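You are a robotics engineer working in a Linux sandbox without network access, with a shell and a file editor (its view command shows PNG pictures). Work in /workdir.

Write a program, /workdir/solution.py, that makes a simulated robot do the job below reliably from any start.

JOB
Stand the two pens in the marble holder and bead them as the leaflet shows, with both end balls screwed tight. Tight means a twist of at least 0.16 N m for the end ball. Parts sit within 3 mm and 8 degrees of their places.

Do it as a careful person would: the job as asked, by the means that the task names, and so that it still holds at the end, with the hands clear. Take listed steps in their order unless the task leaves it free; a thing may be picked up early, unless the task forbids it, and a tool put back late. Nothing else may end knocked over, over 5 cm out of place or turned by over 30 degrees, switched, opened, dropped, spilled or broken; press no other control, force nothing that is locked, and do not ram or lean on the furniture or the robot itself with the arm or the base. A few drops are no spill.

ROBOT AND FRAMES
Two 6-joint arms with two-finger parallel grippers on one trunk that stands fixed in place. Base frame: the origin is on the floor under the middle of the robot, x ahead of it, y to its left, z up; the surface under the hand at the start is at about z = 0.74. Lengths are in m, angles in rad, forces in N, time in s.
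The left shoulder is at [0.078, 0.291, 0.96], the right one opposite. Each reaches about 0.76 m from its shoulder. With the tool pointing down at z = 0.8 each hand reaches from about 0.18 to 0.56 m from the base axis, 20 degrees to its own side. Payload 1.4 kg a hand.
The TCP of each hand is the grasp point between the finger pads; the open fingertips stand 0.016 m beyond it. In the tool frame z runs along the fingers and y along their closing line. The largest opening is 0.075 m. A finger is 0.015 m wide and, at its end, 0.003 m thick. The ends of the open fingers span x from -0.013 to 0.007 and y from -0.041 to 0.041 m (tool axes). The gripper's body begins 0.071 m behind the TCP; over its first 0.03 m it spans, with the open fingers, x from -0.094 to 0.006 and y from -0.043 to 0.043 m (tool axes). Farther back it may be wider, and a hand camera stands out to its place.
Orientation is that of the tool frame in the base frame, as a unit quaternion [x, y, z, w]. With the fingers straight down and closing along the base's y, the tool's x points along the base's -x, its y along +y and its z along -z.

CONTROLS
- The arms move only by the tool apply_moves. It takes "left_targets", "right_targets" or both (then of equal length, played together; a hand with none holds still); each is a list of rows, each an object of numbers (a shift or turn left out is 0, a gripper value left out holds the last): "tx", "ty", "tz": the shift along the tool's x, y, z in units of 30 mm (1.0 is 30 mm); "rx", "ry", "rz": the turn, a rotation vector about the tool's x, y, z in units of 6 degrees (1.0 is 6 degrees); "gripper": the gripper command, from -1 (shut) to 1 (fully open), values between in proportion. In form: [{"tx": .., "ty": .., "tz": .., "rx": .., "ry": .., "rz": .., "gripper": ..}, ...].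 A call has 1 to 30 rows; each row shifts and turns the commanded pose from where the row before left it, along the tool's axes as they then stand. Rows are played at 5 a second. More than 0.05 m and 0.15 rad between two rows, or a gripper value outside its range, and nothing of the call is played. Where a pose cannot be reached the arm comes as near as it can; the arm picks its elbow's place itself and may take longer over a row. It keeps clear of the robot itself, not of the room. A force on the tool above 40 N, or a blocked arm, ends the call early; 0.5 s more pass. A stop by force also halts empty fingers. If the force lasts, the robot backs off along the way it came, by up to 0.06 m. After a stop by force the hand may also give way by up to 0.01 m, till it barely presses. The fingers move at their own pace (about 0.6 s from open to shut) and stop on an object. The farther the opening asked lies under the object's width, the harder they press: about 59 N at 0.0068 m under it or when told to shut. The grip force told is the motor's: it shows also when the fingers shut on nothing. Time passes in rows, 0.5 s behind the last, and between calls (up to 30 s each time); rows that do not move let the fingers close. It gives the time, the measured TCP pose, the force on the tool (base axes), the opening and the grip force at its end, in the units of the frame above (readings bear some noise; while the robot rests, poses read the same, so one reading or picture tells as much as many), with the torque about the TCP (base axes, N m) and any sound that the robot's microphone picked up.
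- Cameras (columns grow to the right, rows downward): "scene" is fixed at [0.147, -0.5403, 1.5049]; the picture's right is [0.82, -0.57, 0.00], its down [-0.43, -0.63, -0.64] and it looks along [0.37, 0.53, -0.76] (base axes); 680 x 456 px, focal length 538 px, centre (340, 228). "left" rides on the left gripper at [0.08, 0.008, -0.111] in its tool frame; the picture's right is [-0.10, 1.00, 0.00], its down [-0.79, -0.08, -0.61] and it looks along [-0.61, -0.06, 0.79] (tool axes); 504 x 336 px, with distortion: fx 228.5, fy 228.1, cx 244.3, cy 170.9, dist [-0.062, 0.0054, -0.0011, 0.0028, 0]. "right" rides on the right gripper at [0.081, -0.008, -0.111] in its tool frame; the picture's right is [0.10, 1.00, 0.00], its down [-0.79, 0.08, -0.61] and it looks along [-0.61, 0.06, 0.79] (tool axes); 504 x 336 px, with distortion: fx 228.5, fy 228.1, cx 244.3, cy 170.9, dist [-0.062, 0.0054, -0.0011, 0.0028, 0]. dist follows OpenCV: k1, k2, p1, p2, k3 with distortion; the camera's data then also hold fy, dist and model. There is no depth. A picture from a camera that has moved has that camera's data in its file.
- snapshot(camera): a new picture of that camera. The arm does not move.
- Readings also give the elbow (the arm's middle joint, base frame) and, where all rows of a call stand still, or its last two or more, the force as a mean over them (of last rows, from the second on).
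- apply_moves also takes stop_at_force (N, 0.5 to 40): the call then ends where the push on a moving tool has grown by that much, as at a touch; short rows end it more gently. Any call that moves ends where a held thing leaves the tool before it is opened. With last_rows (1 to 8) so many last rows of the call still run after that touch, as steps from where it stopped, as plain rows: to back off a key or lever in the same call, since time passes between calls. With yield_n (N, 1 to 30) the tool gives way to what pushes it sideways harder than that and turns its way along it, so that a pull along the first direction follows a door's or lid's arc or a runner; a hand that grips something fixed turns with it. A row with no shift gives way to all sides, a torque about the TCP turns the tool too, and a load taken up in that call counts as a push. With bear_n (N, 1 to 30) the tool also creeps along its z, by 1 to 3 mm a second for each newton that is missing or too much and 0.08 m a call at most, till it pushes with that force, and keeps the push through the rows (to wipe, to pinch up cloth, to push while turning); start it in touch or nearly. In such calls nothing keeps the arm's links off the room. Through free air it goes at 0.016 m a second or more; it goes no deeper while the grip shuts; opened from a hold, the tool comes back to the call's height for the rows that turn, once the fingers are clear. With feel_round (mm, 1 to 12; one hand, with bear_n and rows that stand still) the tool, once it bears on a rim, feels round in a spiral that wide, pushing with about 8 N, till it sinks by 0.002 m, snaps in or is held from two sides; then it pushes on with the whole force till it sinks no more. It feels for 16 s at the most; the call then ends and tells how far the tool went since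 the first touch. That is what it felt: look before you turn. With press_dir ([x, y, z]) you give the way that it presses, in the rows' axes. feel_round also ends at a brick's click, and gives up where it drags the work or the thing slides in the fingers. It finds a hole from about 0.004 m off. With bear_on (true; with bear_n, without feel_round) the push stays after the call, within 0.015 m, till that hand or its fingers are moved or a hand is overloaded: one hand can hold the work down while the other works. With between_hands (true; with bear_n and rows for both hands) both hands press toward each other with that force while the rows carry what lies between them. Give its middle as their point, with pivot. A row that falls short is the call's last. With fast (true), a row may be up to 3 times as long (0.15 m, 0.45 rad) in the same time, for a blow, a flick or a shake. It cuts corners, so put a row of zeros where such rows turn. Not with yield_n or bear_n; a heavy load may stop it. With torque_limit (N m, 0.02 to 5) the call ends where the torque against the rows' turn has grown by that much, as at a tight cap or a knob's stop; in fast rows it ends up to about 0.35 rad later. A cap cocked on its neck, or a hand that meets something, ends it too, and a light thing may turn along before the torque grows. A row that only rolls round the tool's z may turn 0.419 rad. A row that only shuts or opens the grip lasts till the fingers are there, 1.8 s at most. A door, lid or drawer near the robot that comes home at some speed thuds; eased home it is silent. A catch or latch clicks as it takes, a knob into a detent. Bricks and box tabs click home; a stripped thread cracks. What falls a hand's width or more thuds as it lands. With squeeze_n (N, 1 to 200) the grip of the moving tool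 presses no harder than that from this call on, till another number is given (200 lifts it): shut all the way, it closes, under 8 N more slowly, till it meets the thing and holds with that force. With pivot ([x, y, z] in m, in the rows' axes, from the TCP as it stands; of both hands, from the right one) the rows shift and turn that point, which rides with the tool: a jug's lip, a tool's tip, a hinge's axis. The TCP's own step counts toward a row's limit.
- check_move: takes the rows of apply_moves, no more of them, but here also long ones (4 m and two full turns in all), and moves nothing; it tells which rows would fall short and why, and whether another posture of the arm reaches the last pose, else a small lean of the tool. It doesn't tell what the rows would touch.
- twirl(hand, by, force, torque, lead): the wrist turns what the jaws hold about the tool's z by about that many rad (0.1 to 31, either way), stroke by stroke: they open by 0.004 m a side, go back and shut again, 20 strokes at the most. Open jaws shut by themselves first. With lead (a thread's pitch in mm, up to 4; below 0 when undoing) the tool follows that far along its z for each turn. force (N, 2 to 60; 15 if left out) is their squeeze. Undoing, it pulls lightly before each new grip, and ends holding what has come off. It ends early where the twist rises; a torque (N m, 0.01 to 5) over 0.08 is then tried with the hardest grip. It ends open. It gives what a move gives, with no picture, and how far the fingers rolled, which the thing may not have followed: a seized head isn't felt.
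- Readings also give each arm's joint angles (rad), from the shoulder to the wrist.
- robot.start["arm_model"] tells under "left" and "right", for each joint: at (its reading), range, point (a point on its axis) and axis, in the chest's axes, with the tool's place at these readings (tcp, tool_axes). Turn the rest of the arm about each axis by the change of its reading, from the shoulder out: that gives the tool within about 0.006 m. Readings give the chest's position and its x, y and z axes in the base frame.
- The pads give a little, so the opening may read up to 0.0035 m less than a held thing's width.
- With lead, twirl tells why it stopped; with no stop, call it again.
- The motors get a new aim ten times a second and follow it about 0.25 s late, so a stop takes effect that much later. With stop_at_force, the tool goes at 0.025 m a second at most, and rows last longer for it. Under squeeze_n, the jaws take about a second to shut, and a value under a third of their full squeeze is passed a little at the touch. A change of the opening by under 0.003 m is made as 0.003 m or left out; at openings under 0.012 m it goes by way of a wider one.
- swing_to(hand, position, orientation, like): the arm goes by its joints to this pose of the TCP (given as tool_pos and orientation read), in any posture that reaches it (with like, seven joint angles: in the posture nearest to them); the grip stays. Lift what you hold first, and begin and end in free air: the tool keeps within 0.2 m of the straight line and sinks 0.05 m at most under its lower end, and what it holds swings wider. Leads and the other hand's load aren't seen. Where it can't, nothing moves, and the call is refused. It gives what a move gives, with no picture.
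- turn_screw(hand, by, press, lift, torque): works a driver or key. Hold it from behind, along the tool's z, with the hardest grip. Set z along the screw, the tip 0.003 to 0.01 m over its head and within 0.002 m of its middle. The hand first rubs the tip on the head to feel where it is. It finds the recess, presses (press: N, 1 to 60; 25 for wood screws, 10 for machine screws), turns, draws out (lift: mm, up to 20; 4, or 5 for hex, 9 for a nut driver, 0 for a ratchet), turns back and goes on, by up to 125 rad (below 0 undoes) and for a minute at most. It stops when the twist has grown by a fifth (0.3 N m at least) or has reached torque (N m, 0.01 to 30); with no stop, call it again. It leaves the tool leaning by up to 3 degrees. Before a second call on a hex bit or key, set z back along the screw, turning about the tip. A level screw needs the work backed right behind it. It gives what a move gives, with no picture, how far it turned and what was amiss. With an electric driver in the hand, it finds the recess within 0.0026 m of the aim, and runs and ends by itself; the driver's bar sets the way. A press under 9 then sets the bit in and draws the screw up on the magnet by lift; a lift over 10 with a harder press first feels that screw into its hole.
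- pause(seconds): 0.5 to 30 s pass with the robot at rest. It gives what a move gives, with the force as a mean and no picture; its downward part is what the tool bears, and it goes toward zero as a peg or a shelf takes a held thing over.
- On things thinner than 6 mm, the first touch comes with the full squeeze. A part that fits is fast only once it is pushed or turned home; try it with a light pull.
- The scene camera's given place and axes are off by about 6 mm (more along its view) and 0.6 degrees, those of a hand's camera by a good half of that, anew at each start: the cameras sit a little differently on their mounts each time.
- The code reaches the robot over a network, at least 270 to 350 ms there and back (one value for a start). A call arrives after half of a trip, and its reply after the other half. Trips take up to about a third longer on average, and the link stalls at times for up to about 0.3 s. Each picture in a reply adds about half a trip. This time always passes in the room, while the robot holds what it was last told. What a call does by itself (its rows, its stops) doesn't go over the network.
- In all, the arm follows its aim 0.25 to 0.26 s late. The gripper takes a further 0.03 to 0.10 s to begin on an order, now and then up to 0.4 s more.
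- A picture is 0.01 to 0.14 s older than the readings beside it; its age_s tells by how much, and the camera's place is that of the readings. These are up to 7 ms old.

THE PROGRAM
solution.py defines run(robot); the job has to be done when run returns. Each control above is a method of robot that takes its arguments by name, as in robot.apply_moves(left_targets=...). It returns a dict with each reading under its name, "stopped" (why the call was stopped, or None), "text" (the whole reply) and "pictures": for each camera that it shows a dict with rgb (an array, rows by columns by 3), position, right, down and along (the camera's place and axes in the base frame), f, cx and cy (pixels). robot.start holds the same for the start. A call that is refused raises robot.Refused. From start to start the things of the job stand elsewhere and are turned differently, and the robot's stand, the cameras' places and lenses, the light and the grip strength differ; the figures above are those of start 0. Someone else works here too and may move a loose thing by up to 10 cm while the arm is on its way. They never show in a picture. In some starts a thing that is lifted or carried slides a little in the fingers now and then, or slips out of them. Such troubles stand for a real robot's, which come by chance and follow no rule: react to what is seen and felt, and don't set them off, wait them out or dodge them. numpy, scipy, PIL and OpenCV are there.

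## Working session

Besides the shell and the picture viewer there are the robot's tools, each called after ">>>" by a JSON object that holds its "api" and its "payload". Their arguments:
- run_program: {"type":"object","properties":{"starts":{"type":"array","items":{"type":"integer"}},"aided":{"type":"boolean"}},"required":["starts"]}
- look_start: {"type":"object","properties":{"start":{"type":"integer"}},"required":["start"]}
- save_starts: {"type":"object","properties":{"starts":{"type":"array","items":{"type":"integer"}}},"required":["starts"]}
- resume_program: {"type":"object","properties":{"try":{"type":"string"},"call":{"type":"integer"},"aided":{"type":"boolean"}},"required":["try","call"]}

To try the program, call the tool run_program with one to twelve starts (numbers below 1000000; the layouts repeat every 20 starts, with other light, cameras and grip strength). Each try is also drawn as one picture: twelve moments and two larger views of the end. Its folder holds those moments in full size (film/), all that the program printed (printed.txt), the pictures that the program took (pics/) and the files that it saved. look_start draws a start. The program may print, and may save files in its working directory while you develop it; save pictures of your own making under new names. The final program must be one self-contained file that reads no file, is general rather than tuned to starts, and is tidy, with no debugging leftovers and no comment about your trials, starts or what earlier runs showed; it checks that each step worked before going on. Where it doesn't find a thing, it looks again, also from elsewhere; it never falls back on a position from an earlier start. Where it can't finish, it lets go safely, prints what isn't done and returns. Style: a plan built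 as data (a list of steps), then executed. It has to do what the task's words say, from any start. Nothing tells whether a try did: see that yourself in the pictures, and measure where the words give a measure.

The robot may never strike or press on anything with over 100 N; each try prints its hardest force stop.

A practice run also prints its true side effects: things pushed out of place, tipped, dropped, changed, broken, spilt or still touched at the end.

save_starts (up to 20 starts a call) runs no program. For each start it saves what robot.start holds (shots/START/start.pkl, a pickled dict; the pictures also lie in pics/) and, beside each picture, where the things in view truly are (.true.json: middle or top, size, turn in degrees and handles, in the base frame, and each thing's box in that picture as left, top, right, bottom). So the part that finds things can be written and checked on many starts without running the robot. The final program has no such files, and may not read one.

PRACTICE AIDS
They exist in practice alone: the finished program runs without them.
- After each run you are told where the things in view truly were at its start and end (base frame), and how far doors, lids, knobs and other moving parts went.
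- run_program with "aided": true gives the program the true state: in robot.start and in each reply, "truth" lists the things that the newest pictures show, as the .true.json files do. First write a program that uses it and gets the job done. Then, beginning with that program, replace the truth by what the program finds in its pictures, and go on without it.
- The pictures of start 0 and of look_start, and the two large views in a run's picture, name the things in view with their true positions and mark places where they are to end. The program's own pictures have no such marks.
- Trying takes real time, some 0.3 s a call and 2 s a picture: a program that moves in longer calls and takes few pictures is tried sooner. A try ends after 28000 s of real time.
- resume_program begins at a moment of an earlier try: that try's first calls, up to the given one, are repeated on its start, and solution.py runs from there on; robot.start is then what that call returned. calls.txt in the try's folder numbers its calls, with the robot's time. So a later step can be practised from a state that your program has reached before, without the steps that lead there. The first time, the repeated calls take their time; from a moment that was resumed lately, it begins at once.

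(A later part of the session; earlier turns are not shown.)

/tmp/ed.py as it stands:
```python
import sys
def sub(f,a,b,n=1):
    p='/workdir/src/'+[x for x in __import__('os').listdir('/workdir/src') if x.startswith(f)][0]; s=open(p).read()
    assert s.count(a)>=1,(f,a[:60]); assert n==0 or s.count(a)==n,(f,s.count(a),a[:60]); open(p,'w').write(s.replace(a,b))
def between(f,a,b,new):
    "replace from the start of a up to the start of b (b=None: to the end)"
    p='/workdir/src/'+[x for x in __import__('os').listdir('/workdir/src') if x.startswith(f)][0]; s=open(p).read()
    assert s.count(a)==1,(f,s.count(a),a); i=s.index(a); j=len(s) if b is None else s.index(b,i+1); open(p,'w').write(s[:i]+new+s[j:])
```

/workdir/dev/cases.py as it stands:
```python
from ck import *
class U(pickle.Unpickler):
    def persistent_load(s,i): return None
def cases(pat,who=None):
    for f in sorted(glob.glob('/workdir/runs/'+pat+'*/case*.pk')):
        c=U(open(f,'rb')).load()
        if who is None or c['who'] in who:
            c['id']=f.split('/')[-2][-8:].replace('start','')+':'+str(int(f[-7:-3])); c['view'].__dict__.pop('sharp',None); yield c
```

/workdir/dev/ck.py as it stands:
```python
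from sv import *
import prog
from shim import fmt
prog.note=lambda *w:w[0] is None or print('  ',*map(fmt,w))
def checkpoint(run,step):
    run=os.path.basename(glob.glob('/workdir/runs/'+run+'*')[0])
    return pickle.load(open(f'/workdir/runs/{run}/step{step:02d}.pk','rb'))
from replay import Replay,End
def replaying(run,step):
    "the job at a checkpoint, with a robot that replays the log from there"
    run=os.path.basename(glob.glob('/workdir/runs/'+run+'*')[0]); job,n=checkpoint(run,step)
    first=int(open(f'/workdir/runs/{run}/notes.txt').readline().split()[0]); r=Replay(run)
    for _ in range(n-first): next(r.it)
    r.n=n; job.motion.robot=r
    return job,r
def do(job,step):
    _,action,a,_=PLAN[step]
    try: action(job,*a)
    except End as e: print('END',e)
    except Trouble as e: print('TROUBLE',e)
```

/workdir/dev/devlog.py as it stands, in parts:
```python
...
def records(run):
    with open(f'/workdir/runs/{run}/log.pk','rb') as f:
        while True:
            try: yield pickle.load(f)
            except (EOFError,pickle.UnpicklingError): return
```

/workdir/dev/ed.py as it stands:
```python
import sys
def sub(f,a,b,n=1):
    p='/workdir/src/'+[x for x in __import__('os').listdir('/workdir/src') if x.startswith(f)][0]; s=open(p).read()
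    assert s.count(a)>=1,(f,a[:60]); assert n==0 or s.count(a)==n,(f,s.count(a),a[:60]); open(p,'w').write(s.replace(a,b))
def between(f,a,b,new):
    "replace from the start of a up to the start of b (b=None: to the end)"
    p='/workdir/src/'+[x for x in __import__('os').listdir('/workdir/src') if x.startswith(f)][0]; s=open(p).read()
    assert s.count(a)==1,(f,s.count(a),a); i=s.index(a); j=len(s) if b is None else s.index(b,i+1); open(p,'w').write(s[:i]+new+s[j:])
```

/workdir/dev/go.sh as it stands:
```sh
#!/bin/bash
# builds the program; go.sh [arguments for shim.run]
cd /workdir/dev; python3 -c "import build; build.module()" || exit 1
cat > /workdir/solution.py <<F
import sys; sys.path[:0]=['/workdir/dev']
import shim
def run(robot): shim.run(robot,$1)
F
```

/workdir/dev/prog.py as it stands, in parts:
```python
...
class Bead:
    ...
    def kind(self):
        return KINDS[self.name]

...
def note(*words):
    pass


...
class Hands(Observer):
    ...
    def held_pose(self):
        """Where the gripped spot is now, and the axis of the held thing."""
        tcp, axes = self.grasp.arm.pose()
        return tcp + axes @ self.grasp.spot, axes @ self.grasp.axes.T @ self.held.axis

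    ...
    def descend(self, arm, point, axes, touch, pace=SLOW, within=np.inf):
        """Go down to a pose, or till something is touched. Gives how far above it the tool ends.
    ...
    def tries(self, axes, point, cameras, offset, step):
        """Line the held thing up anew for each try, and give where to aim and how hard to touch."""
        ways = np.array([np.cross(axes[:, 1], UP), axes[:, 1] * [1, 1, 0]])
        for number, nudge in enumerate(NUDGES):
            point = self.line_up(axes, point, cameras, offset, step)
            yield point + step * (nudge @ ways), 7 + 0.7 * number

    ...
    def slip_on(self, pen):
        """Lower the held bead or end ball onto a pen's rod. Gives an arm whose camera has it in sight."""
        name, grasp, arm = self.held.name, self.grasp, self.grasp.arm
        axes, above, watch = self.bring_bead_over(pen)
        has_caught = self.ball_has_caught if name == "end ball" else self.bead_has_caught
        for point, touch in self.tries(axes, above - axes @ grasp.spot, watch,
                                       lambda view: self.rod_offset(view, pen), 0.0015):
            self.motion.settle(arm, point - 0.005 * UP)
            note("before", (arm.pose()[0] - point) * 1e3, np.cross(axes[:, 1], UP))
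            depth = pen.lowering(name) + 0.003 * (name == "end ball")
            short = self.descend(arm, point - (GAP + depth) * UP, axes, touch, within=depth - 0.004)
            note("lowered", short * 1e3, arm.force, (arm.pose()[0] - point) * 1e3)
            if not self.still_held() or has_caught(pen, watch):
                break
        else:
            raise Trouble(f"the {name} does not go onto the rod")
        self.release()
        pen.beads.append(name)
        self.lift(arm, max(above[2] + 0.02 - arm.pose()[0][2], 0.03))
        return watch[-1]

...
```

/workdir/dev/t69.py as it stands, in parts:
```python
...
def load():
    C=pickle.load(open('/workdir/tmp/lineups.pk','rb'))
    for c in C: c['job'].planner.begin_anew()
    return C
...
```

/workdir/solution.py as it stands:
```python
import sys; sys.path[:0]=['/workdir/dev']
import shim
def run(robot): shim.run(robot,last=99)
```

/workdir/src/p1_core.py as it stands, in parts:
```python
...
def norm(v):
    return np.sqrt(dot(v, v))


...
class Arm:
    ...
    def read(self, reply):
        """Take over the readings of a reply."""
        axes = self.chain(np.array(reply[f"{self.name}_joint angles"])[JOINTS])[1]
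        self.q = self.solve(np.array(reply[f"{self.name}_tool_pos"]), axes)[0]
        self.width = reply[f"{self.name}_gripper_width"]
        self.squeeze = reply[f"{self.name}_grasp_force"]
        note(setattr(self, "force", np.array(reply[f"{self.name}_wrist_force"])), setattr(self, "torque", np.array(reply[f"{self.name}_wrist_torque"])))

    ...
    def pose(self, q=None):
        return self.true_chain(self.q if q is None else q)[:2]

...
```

```bash
cd /workdir/dev; cat > t98.py <<'E'
"true height of the bead's foot over the rod's end when a lowering stopped"
from cases import *
import re
prog.note=lambda *a:None
rows=[]
for d in sorted(glob.glob('/workdir/runs/04[67]*/notes.txt')):
    run=d.split('/')[-2]; L=[l for l in open(d) if l[0].isdigit()]; first=int(L[0].split()[0])
    low=[(int(l.split()[0]),float(re.findall(r'\[(.*?)\]',l)[1].split()[2])) for l in L if l.split()[2]=='lowered']
    recs={i+first:{k:v for k,v in r.items() if k!='pictures'} for i,(n,k,r) in enumerate(records(run)) if i+first in dict(low)}
    files=sorted(glob.glob(f'/workdir/runs/{run}/case*.pk'))
    for n,z in low:
        c=U(open([f for f in files if int(f[-7:-3])<=n][-1],'rb')).load(); job=c['job']
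        if c['who']!='line_up' or job.held.name=='end ball' or not c['truth']: continue
        arm=job.grasp.arm; held=job.held_pose()[0]; T=c['truth']
        if not rows: print(T[0] if isinstance(T,list) else T)
        things=[t for t in T if 'middle' in t and 'bead' in t['name'] and norm(np.array(t['middle'])-held)<0.035 and t['middle'][2]>0.908]
        if not things: continue
        true=np.array(things[0]['middle']); arm.read(recs[n]); now=true+job.held_pose()[0]-held
        rows.append([z,(now[2]-job.held.kind.foot-0.908)*1e3,(true-held)[2]*1e3])
R=np.array(rows); F=R[R[:,0]>-14]; print(len(R),len(F),'z error',np.percentile(R[:,2],[5,25,50,75,95]).round(1)); print(np.histogram(F[:,1],np.arange(-7,8)))
E
python3 t98.py
```

```text
{'name': 'marble pen holder', 'centre': [0.446, -0.008, 0.768], 'size': [0.13, 0.06, 0.056], 'yaw': -56.0, 'tilt': 0, 'foot_top_z': [0.74, 0.796]}
{'name': 'marble pen holder', 'centre': [0.446, -0.008, 0.768], 'size': [0.13, 0.06, 0.056], 'yaw': -56.0, 'tilt': 0, 'foot_top_z': [0.74, 0.796]}
{'name': 'marble pen holder', 'centre': [0.446, -0.008, 0.768], 'size': [0.13, 0.06, 0.056], 'yaw': -56.0, 'tilt': 0, 'foot_top_z': [0.74, 0.796]}
{'name': 'marble pen holder', 'centre': [0.446, -0.008, 0.768], 'size': [0.13, 0.06, 0.056], 'yaw': -56.0, 'tilt': 0, 'foot_top_z': [0.74, 0.796]}
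{'name': 'marble pen holder', 'centre': [0.446, -0.008, 0.768], 'size': [0.13, 0.06, 0.056], 'yaw': -56.0, 'tilt': 0, 'foot_top_z': [0.74, 0.796]}
{'name': 'marble pen holder', 'centre': [0.446, -0.008, 0.768], 'size': [0.13, 0.06, 0.056], 'yaw': -56.0, 'tilt': 0, 'foot_top_z': [0.74, 0.796]}
{'name': 'marble pen holder', 'centre': [0.446, -0.008, 0.768], 'size': [0.13, 0.06, 0.056], 'yaw': -56.0, 'tilt': 0, 'foot_top_z': [0.74, 0.796]}
{'name': 'marble pen holder', 'centre': [0.446, -0.008, 0.768], 'size': [0.13, 0.06, 0.056], 'yaw': -56.0, 'tilt': 0, 'foot_top_z': [0.74, 0.796]}
{'name': 'marble pen holder', 'centre': [0.446, -0.008, 0.768], 'size': [0.13, 0.06, 0.056], 'yaw': -56.0, 'tilt': 0, 'foot_top_z': [0.74, 0.796]}
{'name': 'marble pen holder', 'centre': [0.446, -0.008, 0.768], 'size': [0.13, 0.06, 0.056], 'yaw': -56.0, 'tilt': 0, 'foot_top_z': [0.74, 0.796]}
{'name': 'marble pen holder', 'centre': [0.446, -0.008, 0.768], 'size': [0.13, 0.06, 0.056], 'yaw': -56.0, 'tilt': 0, 'foot_top_z': [0.74, 0.796]}
{'name': 'marble pen holder', 'centre': [0.446, -0.008, 0.768], 'size': [0.13, 0.06, 0.056], 'yaw': -56.0, 'tilt': 0, 'foot_top_z': [0.74, 0.796]}
{'name': 'marble pen holder', 'centre': [0.461, -0.01, 0.768], 'size': [0.13, 0.06, 0.056], 'yaw': -67.0, 'tilt': 0, 'foot_top_z': [0.74, 0.796]}
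{'name': 'marble pen holder', 'centre': [0.461, -0.01, 0.768], 'size': [0.13, 0.06, 0.056], 'yaw': -67.0, 'tilt': 0, 'foot_top_z': [0.74, 0.796]}
{'name': 'marble pen holder', 'centre': [0.461, -0.01, 0.768], 'size': [0.13, 0.06, 0.056], 'yaw': -67.0, 'tilt': 0, 'foot_top_z': [0.74, 0.796]}
{'name': 'marble pen holder', 'centre': [0.461, -0.01, 0.768], 'size': [0.13, 0.06, 0.056], 'yaw': -67.0, 'tilt': 0, 'foot_top_z': [0.74, 0.796]}
{'name': 'marble pen holder', 'centre': [0.544, -0.061, 0.768], 'size': [0.13, 0.06, 0.056], 'yaw': -172.0, 'tilt': 0, 'foot_top_z': [0.74, 0.796]}
{'name': 'marble pen holder', 'centre': [0.544, -0.061, 0.768], 'size': [0.13, 0.06, 0.056], 'yaw': -172.0, 'tilt': 0, 'foot_top_z': [0.74, 0.796]}
{'name': 'marble pen holder', 'centre': [0.544, -0.061, 0.768], 'size': [0.13, 0.06, 0.056], 'yaw': -172.0, 'tilt': 0, 'foot_top_z': [0.74, 0.796]}
{'name': 'marble pen holder', 'centre': [0.544, -0.061, 0.768], 'size': [0.13, 0.06, 0.056], 'yaw': -172.0, 'tilt': 0, 'foot_top_z': [0.74, 0.796]}
{'name': 'marble pen holder', 'centre': [0.544, -0.061, 0.768], 'size': [0.13, 0.06, 0.056], 'yaw': -172.0, 'tilt': 0, 'foot_top_z': [0.74, 0.796]}
{'name': 'marble pen holder', 'centre': [0.544, -0.061, 0.768], 'size': [0.13, 0.06, 0.056], 'yaw': -172.0, 'tilt': 0, 'foot_top_z': [0.74, 0.796]}
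{'name': 'marble pen holder', 'centre': [0.544, -0.061, 0.768], 'size': [0.13, 0.06, 0.056], 'yaw': -172.0, 'tilt': 0, 'foot_top_z': [0.74, 0.796]}
{'name': 'marble pen holder', 'centre': [0.544, -0.061, 0.768], 'size': [0.13, 0.06, 0.056], 'yaw': -172.0, 'tilt': 0, 'foot_top_z': [0.74, 0.796]}
{'name': 'marble pen holder', 'centre': [0.544, -0.061, 0.768], 'size': [0.13, 0.06, 0.056], 'yaw': -172.0, 'tilt': 0, 'foot_top_z': [0.74, 0.796]}
{'name': 'marble pen holder', 'centre': [0.544, -0.061, 0.768], 'size': [0.13, 0.06, 0.056], 'yaw': -172.0, 'tilt': 0, 'foot_top_z': [0.74, 0.796]}
{'name': 'marble pen holder', 'centre': [0.544, -0.061, 0.768], 'size': [0.13, 0.06, 0.056], 'yaw': -172.0, 'tilt': 0, 'foot_top_z': [0.74, 0.796]}
{'name': 'marble pen holder', 'centre': [0.544, -0.061, 0.768], 'size': [0.13, 0.06, 0.056], 'yaw': -172.0, 'tilt': 0, 'foot_top_z': [0.74, 0.796]}
{'name': 'marble pen holder', 'centre': [0.544, -0.061, 0.768], 'size': [0.13, 0.06, 0.056], 'yaw': -172.0, 'tilt': 0, 'foot_top_z': [0.74, 0.796]}
{'name': 'marble pen holder', 'centre': [0.544, -0.061, 0.768], 'size': [0.13, 0.06, 0.056], 'yaw': -172.0, 'tilt': 0, 'foot_top_z': [0.74, 0.796]}
{'name': 'marble pen holder', 'centre': [0.544, -0.061, 0.768], 'size': [0.13, 0.06, 0.056], 'yaw': -172.0, 'tilt': 0, 'foot_top_z': [0.74, 0.796]}
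{'name': 'marble pen holder', 'centre': [0.544, -0.061, 0.768], 'size': [0.13, 0.06, 0.056], 'yaw': -172.0, 'tilt': 0, 'foot_top_z': [0.74, 0.796]}
{'name': 'marble pen holder', 'centre': [0.512, -0.012, 0.768], 'size': [0.13, 0.06, 0.056], 'yaw': 0.0, 'tilt': 0, 'foot_top_z': [0.74, 0.796]}
{'name': 'marble pen holder', 'centre': [0.512, -0.012, 0.768], 'size': [0.13, 0.06, 0.056], 'yaw': 0.0, 'tilt': 0, 'foot_top_z': [0.74, 0.796]}
{'name': 'marble pen holder', 'centre': [0.512, -0.012, 0.768], 'size': [0.13, 0.06, 0.056], 'yaw': 0.0, 'tilt': 0, 'foot_top_z': [0.74, 0.796]}
{'name': 'marble pen holder', 'centre': [0.512, -0.012, 0.768], 'size': [0.13, 0.06, 0.056], 'yaw': 0.0, 'tilt': 0, 'foot_top_z': [0.74, 0.796]}
{'name': 'marble pen holder', 'centre': [0.512, -0.012, 0.768], 'size': [0.13, 0.06, 0.056], 'yaw': 0.0, 'tilt': 0, 'foot_top_z': [0.74, 0.796]}
{'name': 'marble pen holder', 'centre': [0.512, -0.012, 0.768], 'size': [0.13, 0.06, 0.056], 'yaw': 0.0, 'tilt': 0, 'foot_top_z': [0.74, 0.796]}
{'name': 'marble pen holder', 'centre': [0.512, -0.012, 0.768], 'size': [0.13, 0.06, 0.056], 'yaw': 0.0, 'tilt': 0, 'foot_top_z': [0.74, 0.796]}
{'name': 'marble pen holder', 'centre': [0.512, -0.012, 0.768], 'size': [0.13, 0.06, 0.056], 'yaw': 0.0, 'tilt': 0, 'foot_top_z': [0.74, 0.796]}
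{'name': 'marble pen holder', 'centre': [0.512, -0.012, 0.768], 'size': [0.13, 0.06, 0.056], 'yaw': 0.0, 'tilt': 0, 'foot_top_z': [0.74, 0.796]}
{'name': 'marble pen holder', 'centre': [0.512, -0.012, 0.768], 'size': [0.13, 0.06, 0.056], 'yaw': 0.0, 'tilt': 0, 'foot_top_z': [0.74, 0.796]}
{'name': 'marble pen holder', 'centre': [0.512, -0.012, 0.768], 'size': [0.13, 0.06, 0.056], 'yaw': 0.0, 'tilt': 0, 'foot_top_z': [0.74, 0.796]}
{'name': 'marble pen holder', 'centre': [0.54, -0.057, 0.768], 'size': [0.13, 0.06, 0.056], 'yaw': 178.0, 'tilt': 0, 'foot_top_z': [0.74, 0.796]}
{'name': 'marble pen holder', 'centre': [0.54, -0.057, 0.768], 'size': [0.13, 0.06, 0.056], 'yaw': 178.0, 'tilt': 0, 'foot_top_z': [0.74, 0.796]}
{'name': 'marble pen holder', 'centre': [0.54, -0.057, 0.768], 'size': [0.13, 0.06, 0.056], 'yaw': 178.0, 'tilt': 0, 'foot_top_z': [0.74, 0.796]}
{'name': 'marble pen holder', 'centre': [0.54, -0.057, 0.768], 'size': [0.13, 0.06, 0.056], 'yaw': 178.0, 'tilt': 0, 'foot_top_z': [0.74, 0.796]}
{'name': 'marble pen holder', 'centre': [0.54, -0.057, 0.768], 'size': [0.13, 0.06, 0.056], 'yaw': 178.0, 'tilt': 0, 'foot_top_z': [0.74, 0.796]}
{'name': 'marble pen holder', 'centre': [0.54, -0.057, 0.768], 'size': [0.13, 0.06, 0.056], 'yaw': 178.0, 'tilt': 0, 'foot_top_z': [0.74, 0.796]}
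{'name': 'marble pen holder', 'centre': [0.54, -0.057, 0.768], 'size': [0.13, 0.06, 0.056], 'yaw': 178.0, 'tilt': 0, 'foot_top_z': [0.74, 0.796]}
{'name': 'marble pen holder', 'centre': [0.54, -0.057, 0.768], 'size': [0.13, 0.06, 0.056], 'yaw': 178.0, 'tilt': 0, 'foot_top_z': [0.74, 0.796]}
{'name': 'marble pen holder', 'centre': [0.54, -0.057, 0.768], 'size': [0.13, 0.06, 0.056], 'yaw': 178.0, 'tilt': 0, 'foot_top_z': [0.74, 0.796]}
{'name': 'marble pen holder', 'centre': [0.54, -0.057, 0.768], 'size': [0.13, 0.06, 0.056], 'yaw': 178.0, 'tilt': 0, 'foot_top_z': [0.74, 0.796]}
{'name': 'marble pen holder', 'centre': [0.54, -0.057, 0.768], 'size': [0.13, 0.06, 0.056], 'yaw': 178.0, 'tilt': 0, 'foot_top_z': [0.74, 0.796]}
{'name': 'marble pen holder', 'centre': [0.54, -0.057, 0.768], 'size': [0.13, 0.06, 0.056], 'yaw': 178.0, 'tilt': 0, 'foot_top_z': [0.74, 0.796]}
{'name': 'marble pen holder', 'centre': [0.577, 0.052, 0.768], 'size': [0.13, 0.06, 0.056], 'yaw': 150.0, 'tilt': 0, 'foot_top_z': [0.74, 0.796]}
{'name': 'marble pen holder', 'centre': [0.577, 0.052, 0.768], 'size': [0.13, 0.06, 0.056], 'yaw': 150.0, 'tilt': 0, 'foot_top_z': [0.74, 0.796]}
{'name': 'marble pen holder', 'centre': [0.577, 0.052, 0.768], 'size': [0.13, 0.06, 0.056], 'yaw': 150.0, 'tilt': 0, 'foot_top_z': [0.74, 0.796]}
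{'name': 'marble pen holder', 'centre': [0.577, 0.052, 0.768], 'size': [0.13, 0.06, 0.056], 'yaw': 150.0, 'tilt': 0, 'foot_top_z': [0.74, 0.796]}
{'name': 'marble pen holder', 'centre': [0.577, 0.052, 0.768], 'size': [0.13, 0.06, 0.056], 'yaw': 150.0, 'tilt': 0, 'foot_top_z': [0.74, 0.796]}
{'name': 'marble pen holder', 'centre': [0.577, 0.052, 0.768], 'size': [0.13, 0.06, 0.056], 'yaw': 150.0, 'tilt': 0, 'foot_top_z': [0.74, 0.796]}
{'name': 'marble pen holder', 'centre': [0.577, 0.052, 0.768], 'size': [0.13, 0.06, 0.056], 'yaw': 150.0, 'tilt': 0, 'foot_top_z': [0.74, 0.796]}
{'name': 'marble pen holder', 'centre': [0.577, 0.052, 0.768], 'size': [0.13, 0.06, 0.056], 'yaw': 150.0, 'tilt': 0, 'foot_top_z': [0.74, 0.796]}
{'name': 'marble pen holder', 'centre': [0.577, 0.052, 0.768], 'size': [0.13, 0.06, 0.056], 'yaw': 150.0, 'tilt': 0, 'foot_top_z': [0.74, 0.796]}
{'name': 'marble pen holder', 'centre': [0.577, 0.052, 0.768], 'size': [0.13, 0.06, 0.056], 'yaw': 150.0, 'tilt': 0, 'foot_top_z': [0.74, 0.796]}
{'name': 'marble pen holder', 'centre': [0.577, 0.052, 0.768], 'size': [0.13, 0.06, 0.056], 'yaw': 150.0, 'tilt': 0, 'foot_top_z': [0.74, 0.796]}
{'name': 'marble pen holder', 'centre': [0.577, 0.052, 0.768], 'size': [0.13, 0.06, 0.056], 'yaw': 150.0, 'tilt': 0, 'foot_top_z': [0.74, 0.796]}
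{'name': 'marble pen holder', 'centre': [0.577, 0.052, 0.768], 'size': [0.13, 0.06, 0.056], 'yaw': 150.0, 'tilt': 0, 'foot_top_z': [0.74, 0.796]}
{'name': 'marble pen holder', 'centre': [0.577, 0.052, 0.768], 'size': [0.13, 0.06, 0.056], 'yaw': 150.0, 'tilt': 0, 'foot_top_z': [0.74, 0.796]}
{'name': 'marble pen holder', 'centre': [0.577, 0.052, 0.768], 'size': [0.13, 0.06, 0.056], 'yaw': 150.0, 'tilt': 0, 'foot_top_z': [0.74, 0.796]}
{'name': 'marble pen holder', 'centre': [0.577, 0.052, 0.768], 'size': [0.13, 0.06, 0.056], 'yaw': 150.0, 'tilt': 0, 'foot_top_z': [0.74, 0.796]}
{'name': 'marble pen holder', 'centre': [0.577, 0.052, 0.768], 'size': [0.13, 0.06, 0.056], 'yaw': 150.0, 'tilt': 0, 'foot_top_z': [0.74, 0.796]}
{'name': 'marble pen holder', 'centre': [0.577, 0.052, 0.768], 'size': [0.13, 0.06, 0.056], 'yaw': 150.0, 'tilt': 0, 'foot_top_z': [0.74, 0.796]}
{'name': 'marble pen holder', 'centre': [0.577, 0.052, 0.768], 'size': [0.13, 0.06, 0.056], 'yaw': 150.0, 'tilt': 0, 'foot_top_z': [0.74, 0.796]}
{'name': 'marble pen holder', 'centre': [0.577, 0.052, 0.768], 'size': [0.13, 0.06, 0.056], 'yaw': 150.0, 'tilt': 0, 'foot_top_z': [0.74, 0.796]}
{'name': 'marble pen holder', 'centre': [0.436, -0.062, 0.768], 'size': [0.13, 0.06, 0.056], 'yaw': -48.0, 'tilt': 0, 'foot_top_z': [0.74, 0.796]}
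{'name': 'marble pen holder', 'centre': [0.436, -0.062, 0.768], 'size': [0.13, 0.06, 0.056], 'yaw': -48.0, 'tilt': 0, 'foot_top_z': [0.74, 0.796]}
{'name': 'marble pen holder', 'centre': [0.436, -0.062, 0.768], 'size': [0.13, 0.06, 0.056], 'yaw': -48.0, 'tilt': 0, 'foot_top_z': [0.74, 0.796]}
{'name': 'marble pen holder', 'centre': [0.436, -0.062, 0.768], 'size': [0.13, 0.06, 0.056], 'yaw': -48.0, 'tilt': 0, 'foot_top_z': [0.74, 0.796]}
{'name': 'marble pen holder', 'centre': [0.436, -0.062, 0.768], 'size': [0.13, 0.06, 0.056], 'yaw': -48.0, 'tilt': 0, 'foot_top_z': [0.74, 0.796]}
{'name': 'marble pen holder', 'centre': [0.436, -0.062, 0.768], 'size': [0.13, 0.06, 0.056], 'yaw': -48.0, 'tilt': 0, 'foot_top_z': [0.74, 0.796]}
{'name': 'marble pen holder', 'centre': [0.436, -0.062, 0.768], 'size': [0.13, 0.06, 0.056], 'yaw': -48.0, 'tilt': 0, 'foot_top_z': [0.74, 0.796]}
{'name': 'marble pen holder', 'centre': [0.436, -0.062, 0.768], 'size': [0.13, 0.06, 0.056], 'yaw': -48.0, 'tilt': 0, 'foot_top_z': [0.74, 0.796]}
{'name': 'marble pen holder', 'centre': [0.436, -0.062, 0.768], 'size': [0.13, 0.06, 0.056], 'yaw': -48.0, 'tilt': 0, 'foot_top_z': [0.74, 0.796]}
{'name': 'marble pen holder', 'centre': [0.436, -0.062, 0.768], 'size': [0.13, 0.06, 0.056], 'yaw': -48.0, 'tilt': 0, 'foot_top_z': [0.74, 0.796]}
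{'name': 'marble pen holder', 'centre': [0.436, -0.062, 0.768], 'size': [0.13, 0.06, 0.056], 'yaw': -48.0, 'tilt': 0, 'foot_top_z': [0.74, 0.796]}
{'name': 'marble pen holder', 'centre': [0.572, 0.026, 0.768], 'size': [0.13, 0.06, 0.056], 'yaw': -92.0, 'tilt': 0, 'foot_top_z': [0.74, 0.796]}
{'name': 'marble pen holder', 'centre': [0.572, 0.026, 0.768], 'size': [0.13, 0.06, 0.056], 'yaw': -92.0, 'tilt': 0, 'foot_top_z': [0.74, 0.796]}
{'name': 'marble pen holder', 'centre': [0.572, 0.026, 0.768], 'size': [0.13, 0.06, 0.056], 'yaw': -92.0, 'tilt': 0, 'foot_top_z': [0.74, 0.796]}
{'name': 'marble pen holder', 'centre': [0.572, 0.026, 0.768], 'size': [0.13, 0.06, 0.056], 'yaw': -92.0, 'tilt': 0, 'foot_top_z': [0.74, 0.796]}
{'name': 'marble pen holder', 'centre': [0.572, 0.026, 0.768], 'size': [0.13, 0.06, 0.056], 'yaw': -92.0, 'tilt': 0, 'foot_top_z': [0.74, 0.796]}
{'name': 'marble pen holder', 'centre': [0.572, 0.026, 0.768], 'size': [0.13, 0.06, 0.056], 'yaw': -92.0, 'tilt': 0, 'foot_top_z': [0.74, 0.796]}
{'name': 'marble pen holder', 'centre': [0.572, 0.026, 0.768], 'size': [0.13, 0.06, 0.056], 'yaw': -92.0, 'tilt': 0, 'foot_top_z': [0.74, 0.796]}
{'name': 'marble pen holder', 'centre': [0.572, 0.026, 0.768], 'size': [0.13, 0.06, 0.056], 'yaw': -92.0, 'tilt': 0, 'foot_top_z': [0.74, 0.796]}
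{'name': 'marble pen holder', 'centre': [0.572, 0.026, 0.768], 'size': [0.13, 0.06, 0.056], 'yaw': -92.0, 'tilt': 0, 'foot_top_z': [0.74, 0.796]}
{'name': 'marble pen holder', 'centre': [0.572, 0.026, 0.768], 'size': [0.13, 0.06, 0.056], 'yaw': -92.0, 'tilt': 0, 'foot_top_z': [0.74, 0.796]}
{'name': 'marble pen holder', 'centre': [0.572, 0.026, 0.768], 'size': [0.13, 0.06, 0.056], 'yaw': -92.0, 'tilt': 0, 'foot_top_z': [0.74, 0.796]}
{'name': 'marble pen holder', 'centre': [0.572, 0.026, 0.768], 'size': [0.13, 0.06, 0.056], 'yaw': -92.0, 'tilt': 0, 'foot_top_z': [0.74, 0.796]}
{'name': 'marble pen holder', 'centre': [0.572, 0.026, 0.768], 'size': [0.13, 0.06, 0.056], 'yaw': -92.0, 'tilt': 0, 'foot_top_z': [0.74, 0.796]}
{'name': 'marble pen holder', 'centre': [0.572, 0.026, 0.768], 'size': [0.13, 0.06, 0.056], 'yaw': -92.0, 'tilt': 0, 'foot_top_z': [0.74, 0.796]}
{'name': 'marble pen holder', 'centre': [0.572, 0.026, 0.768], 'size': [0.13, 0.06, 0.056], 'yaw': -92.0, 'tilt': 0, 'foot_top_z': [0.74, 0.796]}
{'name': 'marble pen holder', 'centre': [0.572, 0.026, 0.768], 'size': [0.13, 0.06, 0.056], 'yaw': -92.0, 'tilt': 0, 'foot_top_z': [0.74, 0.796]}
< truncated lines 103-214 >
...rble pen holder', 'centre': [0.432, -0.02, 0.768], 'size': [0.13, 0.06, 0.056], 'yaw': 4.0, 'tilt': 0, 'foot_top_z': [0.74, 0.796]}
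{'name': 'marble pen holder', 'centre': [0.432, -0.02, 0.768], 'size': [0.13, 0.06, 0.056], 'yaw': 4.0, 'tilt': 0, 'foot_top_z': [0.74, 0.796]}
{'name': 'marble pen holder', 'centre': [0.432, -0.02, 0.768], 'size': [0.13, 0.06, 0.056], 'yaw': 4.0, 'tilt': 0, 'foot_top_z': [0.74, 0.796]}
{'name': 'marble pen holder', 'centre': [0.432, -0.02, 0.768], 'size': [0.13, 0.06, 0.056], 'yaw': 4.0, 'tilt': 0, 'foot_top_z': [0.74, 0.796]}
{'name': 'marble pen holder', 'centre': [0.432, -0.02, 0.768], 'size': [0.13, 0.06, 0.056], 'yaw': 4.0, 'tilt': 0, 'foot_top_z': [0.74, 0.796]}
{'name': 'marble pen holder', 'centre': [0.432, -0.02, 0.768], 'size': [0.13, 0.06, 0.056], 'yaw': 4.0, 'tilt': 0, 'foot_top_z': [0.74, 0.796]}
{'name': 'marble pen holder', 'centre': [0.432, -0.02, 0.768], 'size': [0.13, 0.06, 0.056], 'yaw': 4.0, 'tilt': 0, 'foot_top_z': [0.74, 0.796]}
{'name': 'marble pen holder', 'centre': [0.432, -0.02, 0.768], 'size': [0.13, 0.06, 0.056], 'yaw': 4.0, 'tilt': 0, 'foot_top_z': [0.74, 0.796]}
{'name': 'marble pen holder', 'centre': [0.432, -0.02, 0.768], 'size': [0.13, 0.06, 0.056], 'yaw': 4.0, 'tilt': 0, 'foot_top_z': [0.74, 0.796]}
{'name': 'marble pen holder', 'centre': [0.432, -0.02, 0.768], 'size': [0.13, 0.06, 0.056], 'yaw': 4.0, 'tilt': 0, 'foot_top_z': [0.74, 0.796]}
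{'name': 'marble pen holder', 'centre': [0.432, -0.02, 0.768], 'size': [0.13, 0.06, 0.056], 'yaw': 4.0, 'tilt': 0, 'foot_top_z': [0.74, 0.796]}
{'name': 'marble pen holder', 'centre': [0.432, -0.02, 0.768], 'size': [0.13, 0.06, 0.056], 'yaw': 4.0, 'tilt': 0, 'foot_top_z': [0.74, 0.796]}
{'name': 'marble pen holder', 'centre': [0.432, -0.02, 0.768], 'size': [0.13, 0.06, 0.056], 'yaw': 4.0, 'tilt': 0, 'foot_top_z': [0.74, 0.796]}
{'name': 'marble pen holder', 'centre': [0.432, -0.02, 0.768], 'size': [0.13, 0.06, 0.056], 'yaw': 4.0, 'tilt': 0, 'foot_top_z': [0.74, 0.796]}
{'name': 'marble pen holder', 'centre': [0.432, -0.02, 0.768], 'size': [0.13, 0.06, 0.056], 'yaw': 4.0, 'tilt': 0, 'foot_top_z': [0.74, 0.796]}
{'name': 'marble pen holder', 'centre': [0.432, -0.02, 0.768], 'size': [0.13, 0.06, 0.056], 'yaw': 4.0, 'tilt': 0, 'foot_top_z': [0.74, 0.796]}
{'name': 'marble pen holder', 'centre': [0.432, -0.02, 0.768], 'size': [0.13, 0.06, 0.056], 'yaw': 4.0, 'tilt': 0, 'foot_top_z': [0.74, 0.796]}
{'name': 'marble pen holder', 'centre': [0.432, -0.02, 0.768], 'size': [0.13, 0.06, 0.056], 'yaw': 4.0, 'tilt': 0, 'foot_top_z': [0.74, 0.796]}
{'name': 'marble pen holder', 'centre': [0.432, -0.02, 0.768], 'size': [0.13, 0.06, 0.056], 'yaw': 4.0, 'tilt': 0, 'foot_top_z': [0.74, 0.796]}
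{'name': 'marble pen holder', 'centre': [0.432, -0.02, 0.768], 'size': [0.13, 0.06, 0.056], 'yaw': 4.0, 'tilt': 0, 'foot_top_z': [0.74, 0.796]}
{'name': 'marble pen holder', 'centre': [0.432, -0.02, 0.768], 'size': [0.13, 0.06, 0.056], 'yaw': 4.0, 'tilt': 0, 'foot_top_z': [0.74, 0.796]}
{'name': 'marble pen holder', 'centre': [0.432, -0.02, 0.768], 'size': [0.13, 0.06, 0.056], 'yaw': 4.0, 'tilt': 0, 'foot_top_z': [0.74, 0.796]}
{'name': 'marble pen holder', 'centre': [0.436, -0.062, 0.768], 'size': [0.13, 0.06, 0.056], 'yaw': -48.0, 'tilt': 0, 'foot_top_z': [0.74, 0.796]}
{'name': 'marble pen holder', 'centre': [0.436, -0.062, 0.768], 'size': [0.13, 0.06, 0.056], 'yaw': -48.0, 'tilt': 0, 'foot_top_z': [0.74, 0.796]}
{'name': 'marble pen holder', 'centre': [0.436, -0.062, 0.768], 'size': [0.13, 0.06, 0.056], 'yaw': -48.0, 'tilt': 0, 'foot_top_z': [0.74, 0.796]}
{'name': 'marble pen holder', 'centre': [0.436, -0.062, 0.768], 'size': [0.13, 0.06, 0.056], 'yaw': -48.0, 'tilt': 0, 'foot_top_z': [0.74, 0.796]}
{'name': 'marble pen holder', 'centre': [0.436, -0.062, 0.768], 'size': [0.13, 0.06, 0.056], 'yaw': -48.0, 'tilt': 0, 'foot_top_z': [0.74, 0.796]}
{'name': 'marble pen holder', 'centre': [0.436, -0.062, 0.768], 'size': [0.13, 0.06, 0.056], 'yaw': -48.0, 'tilt': 0, 'foot_top_z': [0.74, 0.796]}
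{'name': 'marble pen holder', 'centre': [0.436, -0.062, 0.768], 'size': [0.13, 0.06, 0.056], 'yaw': -48.0, 'tilt': 0, 'foot_top_z': [0.74, 0.796]}
{'name': 'marble pen holder', 'centre': [0.436, -0.062, 0.768], 'size': [0.13, 0.06, 0.056], 'yaw': -48.0, 'tilt': 0, 'foot_top_z': [0.74, 0.796]}
{'name': 'marble pen holder', 'centre': [0.436, -0.062, 0.768], 'size': [0.13, 0.06, 0.056], 'yaw': -48.0, 'tilt': 0, 'foot_top_z': [0.74, 0.796]}
{'name': 'marble pen holder', 'centre': [0.436, -0.062, 0.768], 'size': [0.13, 0.06, 0.056], 'yaw': -48.0, 'tilt': 0, 'foot_top_z': [0.74, 0.796]}
{'name': 'marble pen holder', 'centre': [0.452, 0.067, 0.768], 'size': [0.13, 0.06, 0.056], 'yaw': 178.0, 'tilt': 0, 'foot_top_z': [0.74, 0.796]}
{'name': 'marble pen holder', 'centre': [0.452, 0.067, 0.768], 'size': [0.13, 0.06, 0.056], 'yaw': 178.0, 'tilt': 0, 'foot_top_z': [0.74, 0.796]}
{'name': 'marble pen holder', 'centre': [0.452, 0.067, 0.768], 'size': [0.13, 0.06, 0.056], 'yaw': 178.0, 'tilt': 0, 'foot_top_z': [0.74, 0.796]}
{'name': 'marble pen holder', 'centre': [0.452, 0.067, 0.768], 'size': [0.13, 0.06, 0.056], 'yaw': 178.0, 'tilt': 0, 'foot_top_z': [0.74, 0.796]}
{'name': 'marble pen holder', 'centre': [0.452, 0.067, 0.768], 'size': [0.13, 0.06, 0.056], 'yaw': 178.0, 'tilt': 0, 'foot_top_z': [0.74, 0.796]}
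{'name': 'marble pen holder', 'centre': [0.452, 0.067, 0.768], 'size': [0.13, 0.06, 0.056], 'yaw': 178.0, 'tilt': 0, 'foot_top_z': [0.74, 0.796]}
{'name': 'marble pen holder', 'centre': [0.452, 0.067, 0.768], 'size': [0.13, 0.06, 0.056], 'yaw': 178.0, 'tilt': 0, 'foot_top_z': [0.74, 0.796]}
{'name': 'marble pen holder', 'centre': [0.452, 0.067, 0.768], 'size': [0.13, 0.06, 0.056], 'yaw': 178.0, 'tilt': 0, 'foot_top_z': [0.74, 0.796]}
{'name': 'marble pen holder', 'centre': [0.452, 0.067, 0.768], 'size': [0.13, 0.06, 0.056], 'yaw': 178.0, 'tilt': 0, 'foot_top_z': [0.74, 0.796]}
{'name': 'marble pen holder', 'centre': [0.452, 0.067, 0.768], 'size': [0.13, 0.06, 0.056], 'yaw': 178.0, 'tilt': 0, 'foot_top_z': [0.74, 0.796]}
{'name': 'marble pen holder', 'centre': [0.452, 0.067, 0.768], 'size': [0.13, 0.06, 0.056], 'yaw': 178.0, 'tilt': 0, 'foot_top_z': [0.74, 0.796]}
{'name': 'marble pen holder', 'centre': [0.452, 0.067, 0.768], 'size': [0.13, 0.06, 0.056], 'yaw': 178.0, 'tilt': 0, 'foot_top_z': [0.74, 0.796]}
{'name': 'marble pen holder', 'centre': [0.452, 0.067, 0.768], 'size': [0.13, 0.06, 0.056], 'yaw': 178.0, 'tilt': 0, 'foot_top_z': [0.74, 0.796]}
{'name': 'marble pen holder', 'centre': [0.452, 0.067, 0.768], 'size': [0.13, 0.06, 0.056], 'yaw': 178.0, 'tilt': 0, 'foot_top_z': [0.74, 0.796]}
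{'name': 'marble pen holder', 'centre': [0.452, 0.067, 0.768], 'size': [0.13, 0.06, 0.056], 'yaw': 178.0, 'tilt': 0, 'foot_top_z': [0.74, 0.796]}
{'name': 'marble pen holder', 'centre': [0.452, 0.067, 0.768], 'size': [0.13, 0.06, 0.056], 'yaw': 178.0, 'tilt': 0, 'foot_top_z': [0.74, 0.796]}
{'name': 'marble pen holder', 'centre': [0.452, 0.067, 0.768], 'size': [0.13, 0.06, 0.056], 'yaw': 178.0, 'tilt': 0, 'foot_top_z': [0.74, 0.796]}
{'name': 'marble pen holder', 'centre': [0.452, 0.067, 0.768], 'size': [0.13, 0.06, 0.056], 'yaw': 178.0, 'tilt': 0, 'foot_top_z': [0.74, 0.796]}
{'name': 'marble pen holder', 'centre': [0.452, 0.067, 0.768], 'size': [0.13, 0.06, 0.056], 'yaw': 178.0, 'tilt': 0, 'foot_top_z': [0.74, 0.796]}
{'name': 'marble pen holder', 'centre': [0.452, 0.067, 0.768], 'size': [0.13, 0.06, 0.056], 'yaw': 178.0, 'tilt': 0, 'foot_top_z': [0.74, 0.796]}
{'name': 'marble pen holder', 'centre': [0.452, 0.067, 0.768], 'size': [0.13, 0.06, 0.056], 'yaw': 178.0, 'tilt': 0, 'foot_top_z': [0.74, 0.796]}
{'name': 'marble pen holder', 'centre': [0.452, 0.067, 0.768], 'size': [0.13, 0.06, 0.056], 'yaw': 178.0, 'tilt': 0, 'foot_top_z': [0.74, 0.796]}
{'name': 'marble pen holder', 'centre': [0.452, 0.067, 0.768], 'size': [0.13, 0.06, 0.056], 'yaw': 178.0, 'tilt': 0, 'foot_top_z': [0.74, 0.796]}
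{'name': 'marble pen holder', 'centre': [0.491, 0.083, 0.768], 'size': [0.13, 0.06, 0.056], 'yaw': -46.0, 'tilt': 0, 'foot_top_z': [0.74, 0.796]}
{'name': 'marble pen holder', 'centre': [0.491, 0.083, 0.768], 'size': [0.13, 0.06, 0.056], 'yaw': -46.0, 'tilt': 0, 'foot_top_z': [0.74, 0.796]}
{'name': 'marble pen holder', 'centre': [0.491, 0.083, 0.768], 'size': [0.13, 0.06, 0.056], 'yaw': -46.0, 'tilt': 0, 'foot_top_z': [0.74, 0.796]}
{'name': 'marble pen holder', 'centre': [0.491, 0.083, 0.768], 'size': [0.13, 0.06, 0.056], 'yaw': -46.0, 'tilt': 0, 'foot_top_z': [0.74, 0.796]}
{'name': 'marble pen holder', 'centre': [0.491, 0.083, 0.768], 'size': [0.13, 0.06, 0.056], 'yaw': -46.0, 'tilt': 0, 'foot_top_z': [0.74, 0.796]}
{'name': 'marble pen holder', 'centre': [0.491, 0.083, 0.768], 'size': [0.13, 0.06, 0.056], 'yaw': -46.0, 'tilt': 0, 'foot_top_z': [0.74, 0.796]}
{'name': 'marble pen holder', 'centre': [0.491, 0.083, 0.768], 'size': [0.13, 0.06, 0.056], 'yaw': -46.0, 'tilt': 0, 'foot_top_z': [0.74, 0.796]}
{'name': 'marble pen holder', 'centre': [0.491, 0.083, 0.768], 'size': [0.13, 0.06, 0.056], 'yaw': -46.0, 'tilt': 0, 'foot_top_z': [0.74, 0.796]}
{'name': 'marble pen holder', 'centre': [0.491, 0.083, 0.768], 'size': [0.13, 0.06, 0.056], 'yaw': -46.0, 'tilt': 0, 'foot_top_z': [0.74, 0.796]}
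{'name': 'marble pen holder', 'centre': [0.491, 0.083, 0.768], 'size': [0.13, 0.06, 0.056], 'yaw': -46.0, 'tilt': 0, 'foot_top_z': [0.74, 0.796]}
{'name': 'marble pen holder', 'centre': [0.491, 0.083, 0.768], 'size': [0.13, 0.06, 0.056], 'yaw': -46.0, 'tilt': 0, 'foot_top_z': [0.74, 0.796]}
{'name': 'marble pen holder', 'centre': [0.409, 0.103, 0.768], 'size': [0.13, 0.06, 0.056], 'yaw': 165.0, 'tilt': 0, 'foot_top_z': [0.74, 0.796]}
{'name': 'marble pen holder', 'centre': [0.409, 0.103, 0.768], 'size': [0.13, 0.06, 0.056], 'yaw': 165.0, 'tilt': 0, 'foot_top_z': [0.74, 0.796]}
{'name': 'marble pen holder', 'centre': [0.409, 0.103, 0.768], 'size': [0.13, 0.06, 0.056], 'yaw': 165.0, 'tilt': 0, 'foot_top_z': [0.74, 0.796]}
{'name': 'marble pen holder', 'centre': [0.409, 0.103, 0.768], 'size': [0.13, 0.06, 0.056], 'yaw': 165.0, 'tilt': 0, 'foot_top_z': [0.74, 0.796]}
{'name': 'marble pen holder', 'centre': [0.409, 0.103, 0.768], 'size': [0.13, 0.06, 0.056], 'yaw': 165.0, 'tilt': 0, 'foot_top_z': [0.74, 0.796]}
{'name': 'marble pen holder', 'centre': [0.409, 0.103, 0.768], 'size': [0.13, 0.06, 0.056], 'yaw': 165.0, 'tilt': 0, 'foot_top_z': [0.74, 0.796]}
{'name': 'marble pen holder', 'centre': [0.409, 0.103, 0.768], 'size': [0.13, 0.06, 0.056], 'yaw': 165.0, 'tilt': 0, 'foot_top_z': [0.74, 0.796]}
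{'name': 'marble pen holder', 'centre': [0.409, 0.103, 0.768], 'size': [0.13, 0.06, 0.056], 'yaw': 165.0, 'tilt': 0, 'foot_top_z': [0.74, 0.796]}
{'name': 'marble pen holder', 'centre': [0.409, 0.103, 0.768], 'size': [0.13, 0.06, 0.056], 'yaw': 165.0, 'tilt': 0, 'foot_top_z': [0.74, 0.796]}
{'name': 'marble pen holder', 'centre': [0.409, 0.103, 0.768], 'size': [0.13, 0.06, 0.056], 'yaw': 165.0, 'tilt': 0, 'foot_top_z': [0.74, 0.796]}
{'name': 'marble pen holder', 'centre': [0.409, 0.103, 0.768], 'size': [0.13, 0.06, 0.056], 'yaw': 165.0, 'tilt': 0, 'foot_top_z': [0.74, 0.796]}
{'name': 'marble pen holder', 'centre': [0.409, 0.103, 0.768], 'size': [0.13, 0.06, 0.056], 'yaw': 165.0, 'tilt': 0, 'foot_top_z': [0.74, 0.796]}
{'name': 'marble pen holder', 'centre': [0.409, 0.103, 0.768], 'size': [0.13, 0.06, 0.056], 'yaw': 165.0, 'tilt': 0, 'foot_top_z': [0.74, 0.796]}
{'name': 'marble pen holder', 'centre': [0.409, 0.103, 0.768], 'size': [0.13, 0.06, 0.056], 'yaw': 165.0, 'tilt': 0, 'foot_top_z': [0.74, 0.796]}
{'name': 'marble pen holder', 'centre': [0.409, 0.103, 0.768], 'size': [0.13, 0.06, 0.056], 'yaw': 165.0, 'tilt': 0, 'foot_top_z': [0.74, 0.796]}
{'name': 'marble pen holder', 'centre': [0.409, 0.103, 0.768], 'size': [0.13, 0.06, 0.056], 'yaw': 165.0, 'tilt': 0, 'foot_top_z': [0.74, 0.796]}
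{'name': 'marble pen holder', 'centre': [0.409, 0.103, 0.768], 'size': [0.13, 0.06, 0.056], 'yaw': 165.0, 'tilt': 0, 'foot_top_z': [0.74, 0.796]}
{'name': 'marble pen holder', 'centre': [0.409, 0.103, 0.768], 'size': [0.13, 0.06, 0.056], 'yaw': 165.0, 'tilt': 0, 'foot_top_z': [0.74, 0.796]}
{'name': 'marble pen holder', 'centre': [0.409, 0.103, 0.768], 'size': [0.13, 0.06, 0.056], 'yaw': 165.0, 'tilt': 0, 'foot_top_z': [0.74, 0.796]}
{'name': 'marble pen holder', 'centre': [0.572, 0.026, 0.768], 'size': [0.13, 0.06, 0.056], 'yaw': -92.0, 'tilt': 0, 'foot_top_z': [0.74, 0.796]}
{'name': 'marble pen holder', 'centre': [0.572, 0.026, 0.768], 'size': [0.13, 0.06, 0.056], 'yaw': -92.0, 'tilt': 0, 'foot_top_z': [0.74, 0.796]}
{'name': 'marble pen holder', 'centre': [0.572, 0.026, 0.768], 'size': [0.13, 0.06, 0.056], 'yaw': -92.0, 'tilt': 0, 'foot_top_z': [0.74, 0.796]}
{'name': 'marble pen holder', 'centre': [0.572, 0.026, 0.768], 'size': [0.13, 0.06, 0.056], 'yaw': -92.0, 'tilt': 0, 'foot_top_z': [0.74, 0.796]}
{'name': 'marble pen holder', 'centre': [0.572, 0.026, 0.768], 'size': [0.13, 0.06, 0.056], 'yaw': -92.0, 'tilt': 0, 'foot_top_z': [0.74, 0.796]}
{'name': 'marble pen holder', 'centre': [0.572, 0.026, 0.768], 'size': [0.13, 0.06, 0.056], 'yaw': -92.0, 'tilt': 0, 'foot_top_z': [0.74, 0.796]}
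{'name': 'marble pen holder', 'centre': [0.572, 0.026, 0.768], 'size': [0.13, 0.06, 0.056], 'yaw': -92.0, 'tilt': 0, 'foot_top_z': [0.74, 0.796]}
{'name': 'marble pen holder', 'centre': [0.572, 0.026, 0.768], 'size': [0.13, 0.06, 0.056], 'yaw': -92.0, 'tilt': 0, 'foot_top_z': [0.74, 0.796]}
{'name': 'marble pen holder', 'centre': [0.572, 0.026, 0.768], 'size': [0.13, 0.06, 0.056], 'yaw': -92.0, 'tilt': 0, 'foot_top_z': [0.74, 0.796]}
{'name': 'marble pen holder', 'centre': [0.572, 0.026, 0.768], 'size': [0.13, 0.06, 0.056], 'yaw': -92.0, 'tilt': 0, 'foot_top_z': [0.74, 0.796]}
{'name': 'marble pen holder', 'centre': [0.572, 0.026, 0.768], 'size': [0.13, 0.06, 0.056], 'yaw': -92.0, 'tilt': 0, 'foot_top_z': [0.74, 0.796]}
{'name': 'marble pen holder', 'centre': [0.572, 0.026, 0.768], 'size': [0.13, 0.06, 0.056], 'yaw': -92.0, 'tilt': 0, 'foot_top_z': [0.74, 0.796]}
{'name': 'marble pen holder', 'centre': [0.572, 0.026, 0.768], 'size': [0.13, 0.06, 0.056], 'yaw': -92.0, 'tilt': 0, 'foot_top_z': [0.74, 0.796]}
{'name': 'marble pen holder', 'centre': [0.572, 0.026, 0.768], 'size': [0.13, 0.06, 0.056], 'yaw': -92.0, 'tilt': 0, 'foot_top_z': [0.74, 0.796]}
{'name': 'marble pen holder', 'centre': [0.572, 0.026, 0.768], 'size': [0.13, 0.06, 0.056], 'yaw': -92.0, 'tilt': 0, 'foot_top_z': [0.74, 0.796]}
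{'name': 'marble pen holder', 'centre': [0.572, 0.026, 0.768], 'size': [0.13, 0.06, 0.056], 'yaw': -92.0, 'tilt': 0, 'foot_top_z': [0.74, 0.796]}Traceback (most recent call last):
  File "/workdir/dev/t98.py", line 20, in <module>
    R=np.array(rows); F=R[R[:,0]>-14]; print(len(R),len(F),'z error',np.percentile(R[:,2],[5,25,50,75,95]).round(1)); print(np.histogram(F[:,1],np.arange(-7,8)))
                          ~^^^^^
IndexError: too many indices for array: array is 1-dimensional, but 2 were indexed
```

```bash
cd /workdir/dev; sed -i "/if not rows: print/d; s/'middle'/'centre'/g; s/ and 'bead' in t\['name'\]/ and 'pen' not in t['name']/" t98.py; python3 t98.py 2>&1 | tail -5 | cut -c1-300
```

```text
314 147 z error [-2.7 -1.4 -0.6  0.2  1.5]
(array([ 0,  1,  4,  6, 11, 18, 32, 35, 29,  6,  4,  1,  0,  0]), array([-7, -6, -5, -4, -3, -2, -1,  0,  1,  2,  3,  4,  5,  6,  7]))
```

```bash
cd /workdir/dev; python3 - <<'E'
from ed import *
sub('p7','''            short = self.descend(arm, point - (GAP + depth) * UP, axes, touch, within=depth - 0.004)
            note("lowered", short * 1e3, arm.force, (arm.pose()[0] - point) * 1e3)
''','''            for push in (touch, touch + 5):
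                short = self.descend(arm, point - (GAP + depth) * UP, axes, push, within=depth - 0.004)
                note("lowered" if push == touch else "again", short * 1e3, arm.force, (arm.pose()[0] - point) * 1e3)
                if short < depth - 0.004:
                    break
''')
sub('p7','7 + 0.7 * number','7 + 0.4 * number')
E
./go.sh "last=99"; python3 final.py | cut -c1-200
```

```text
undefined set()
lines 2845 long [1145]
```

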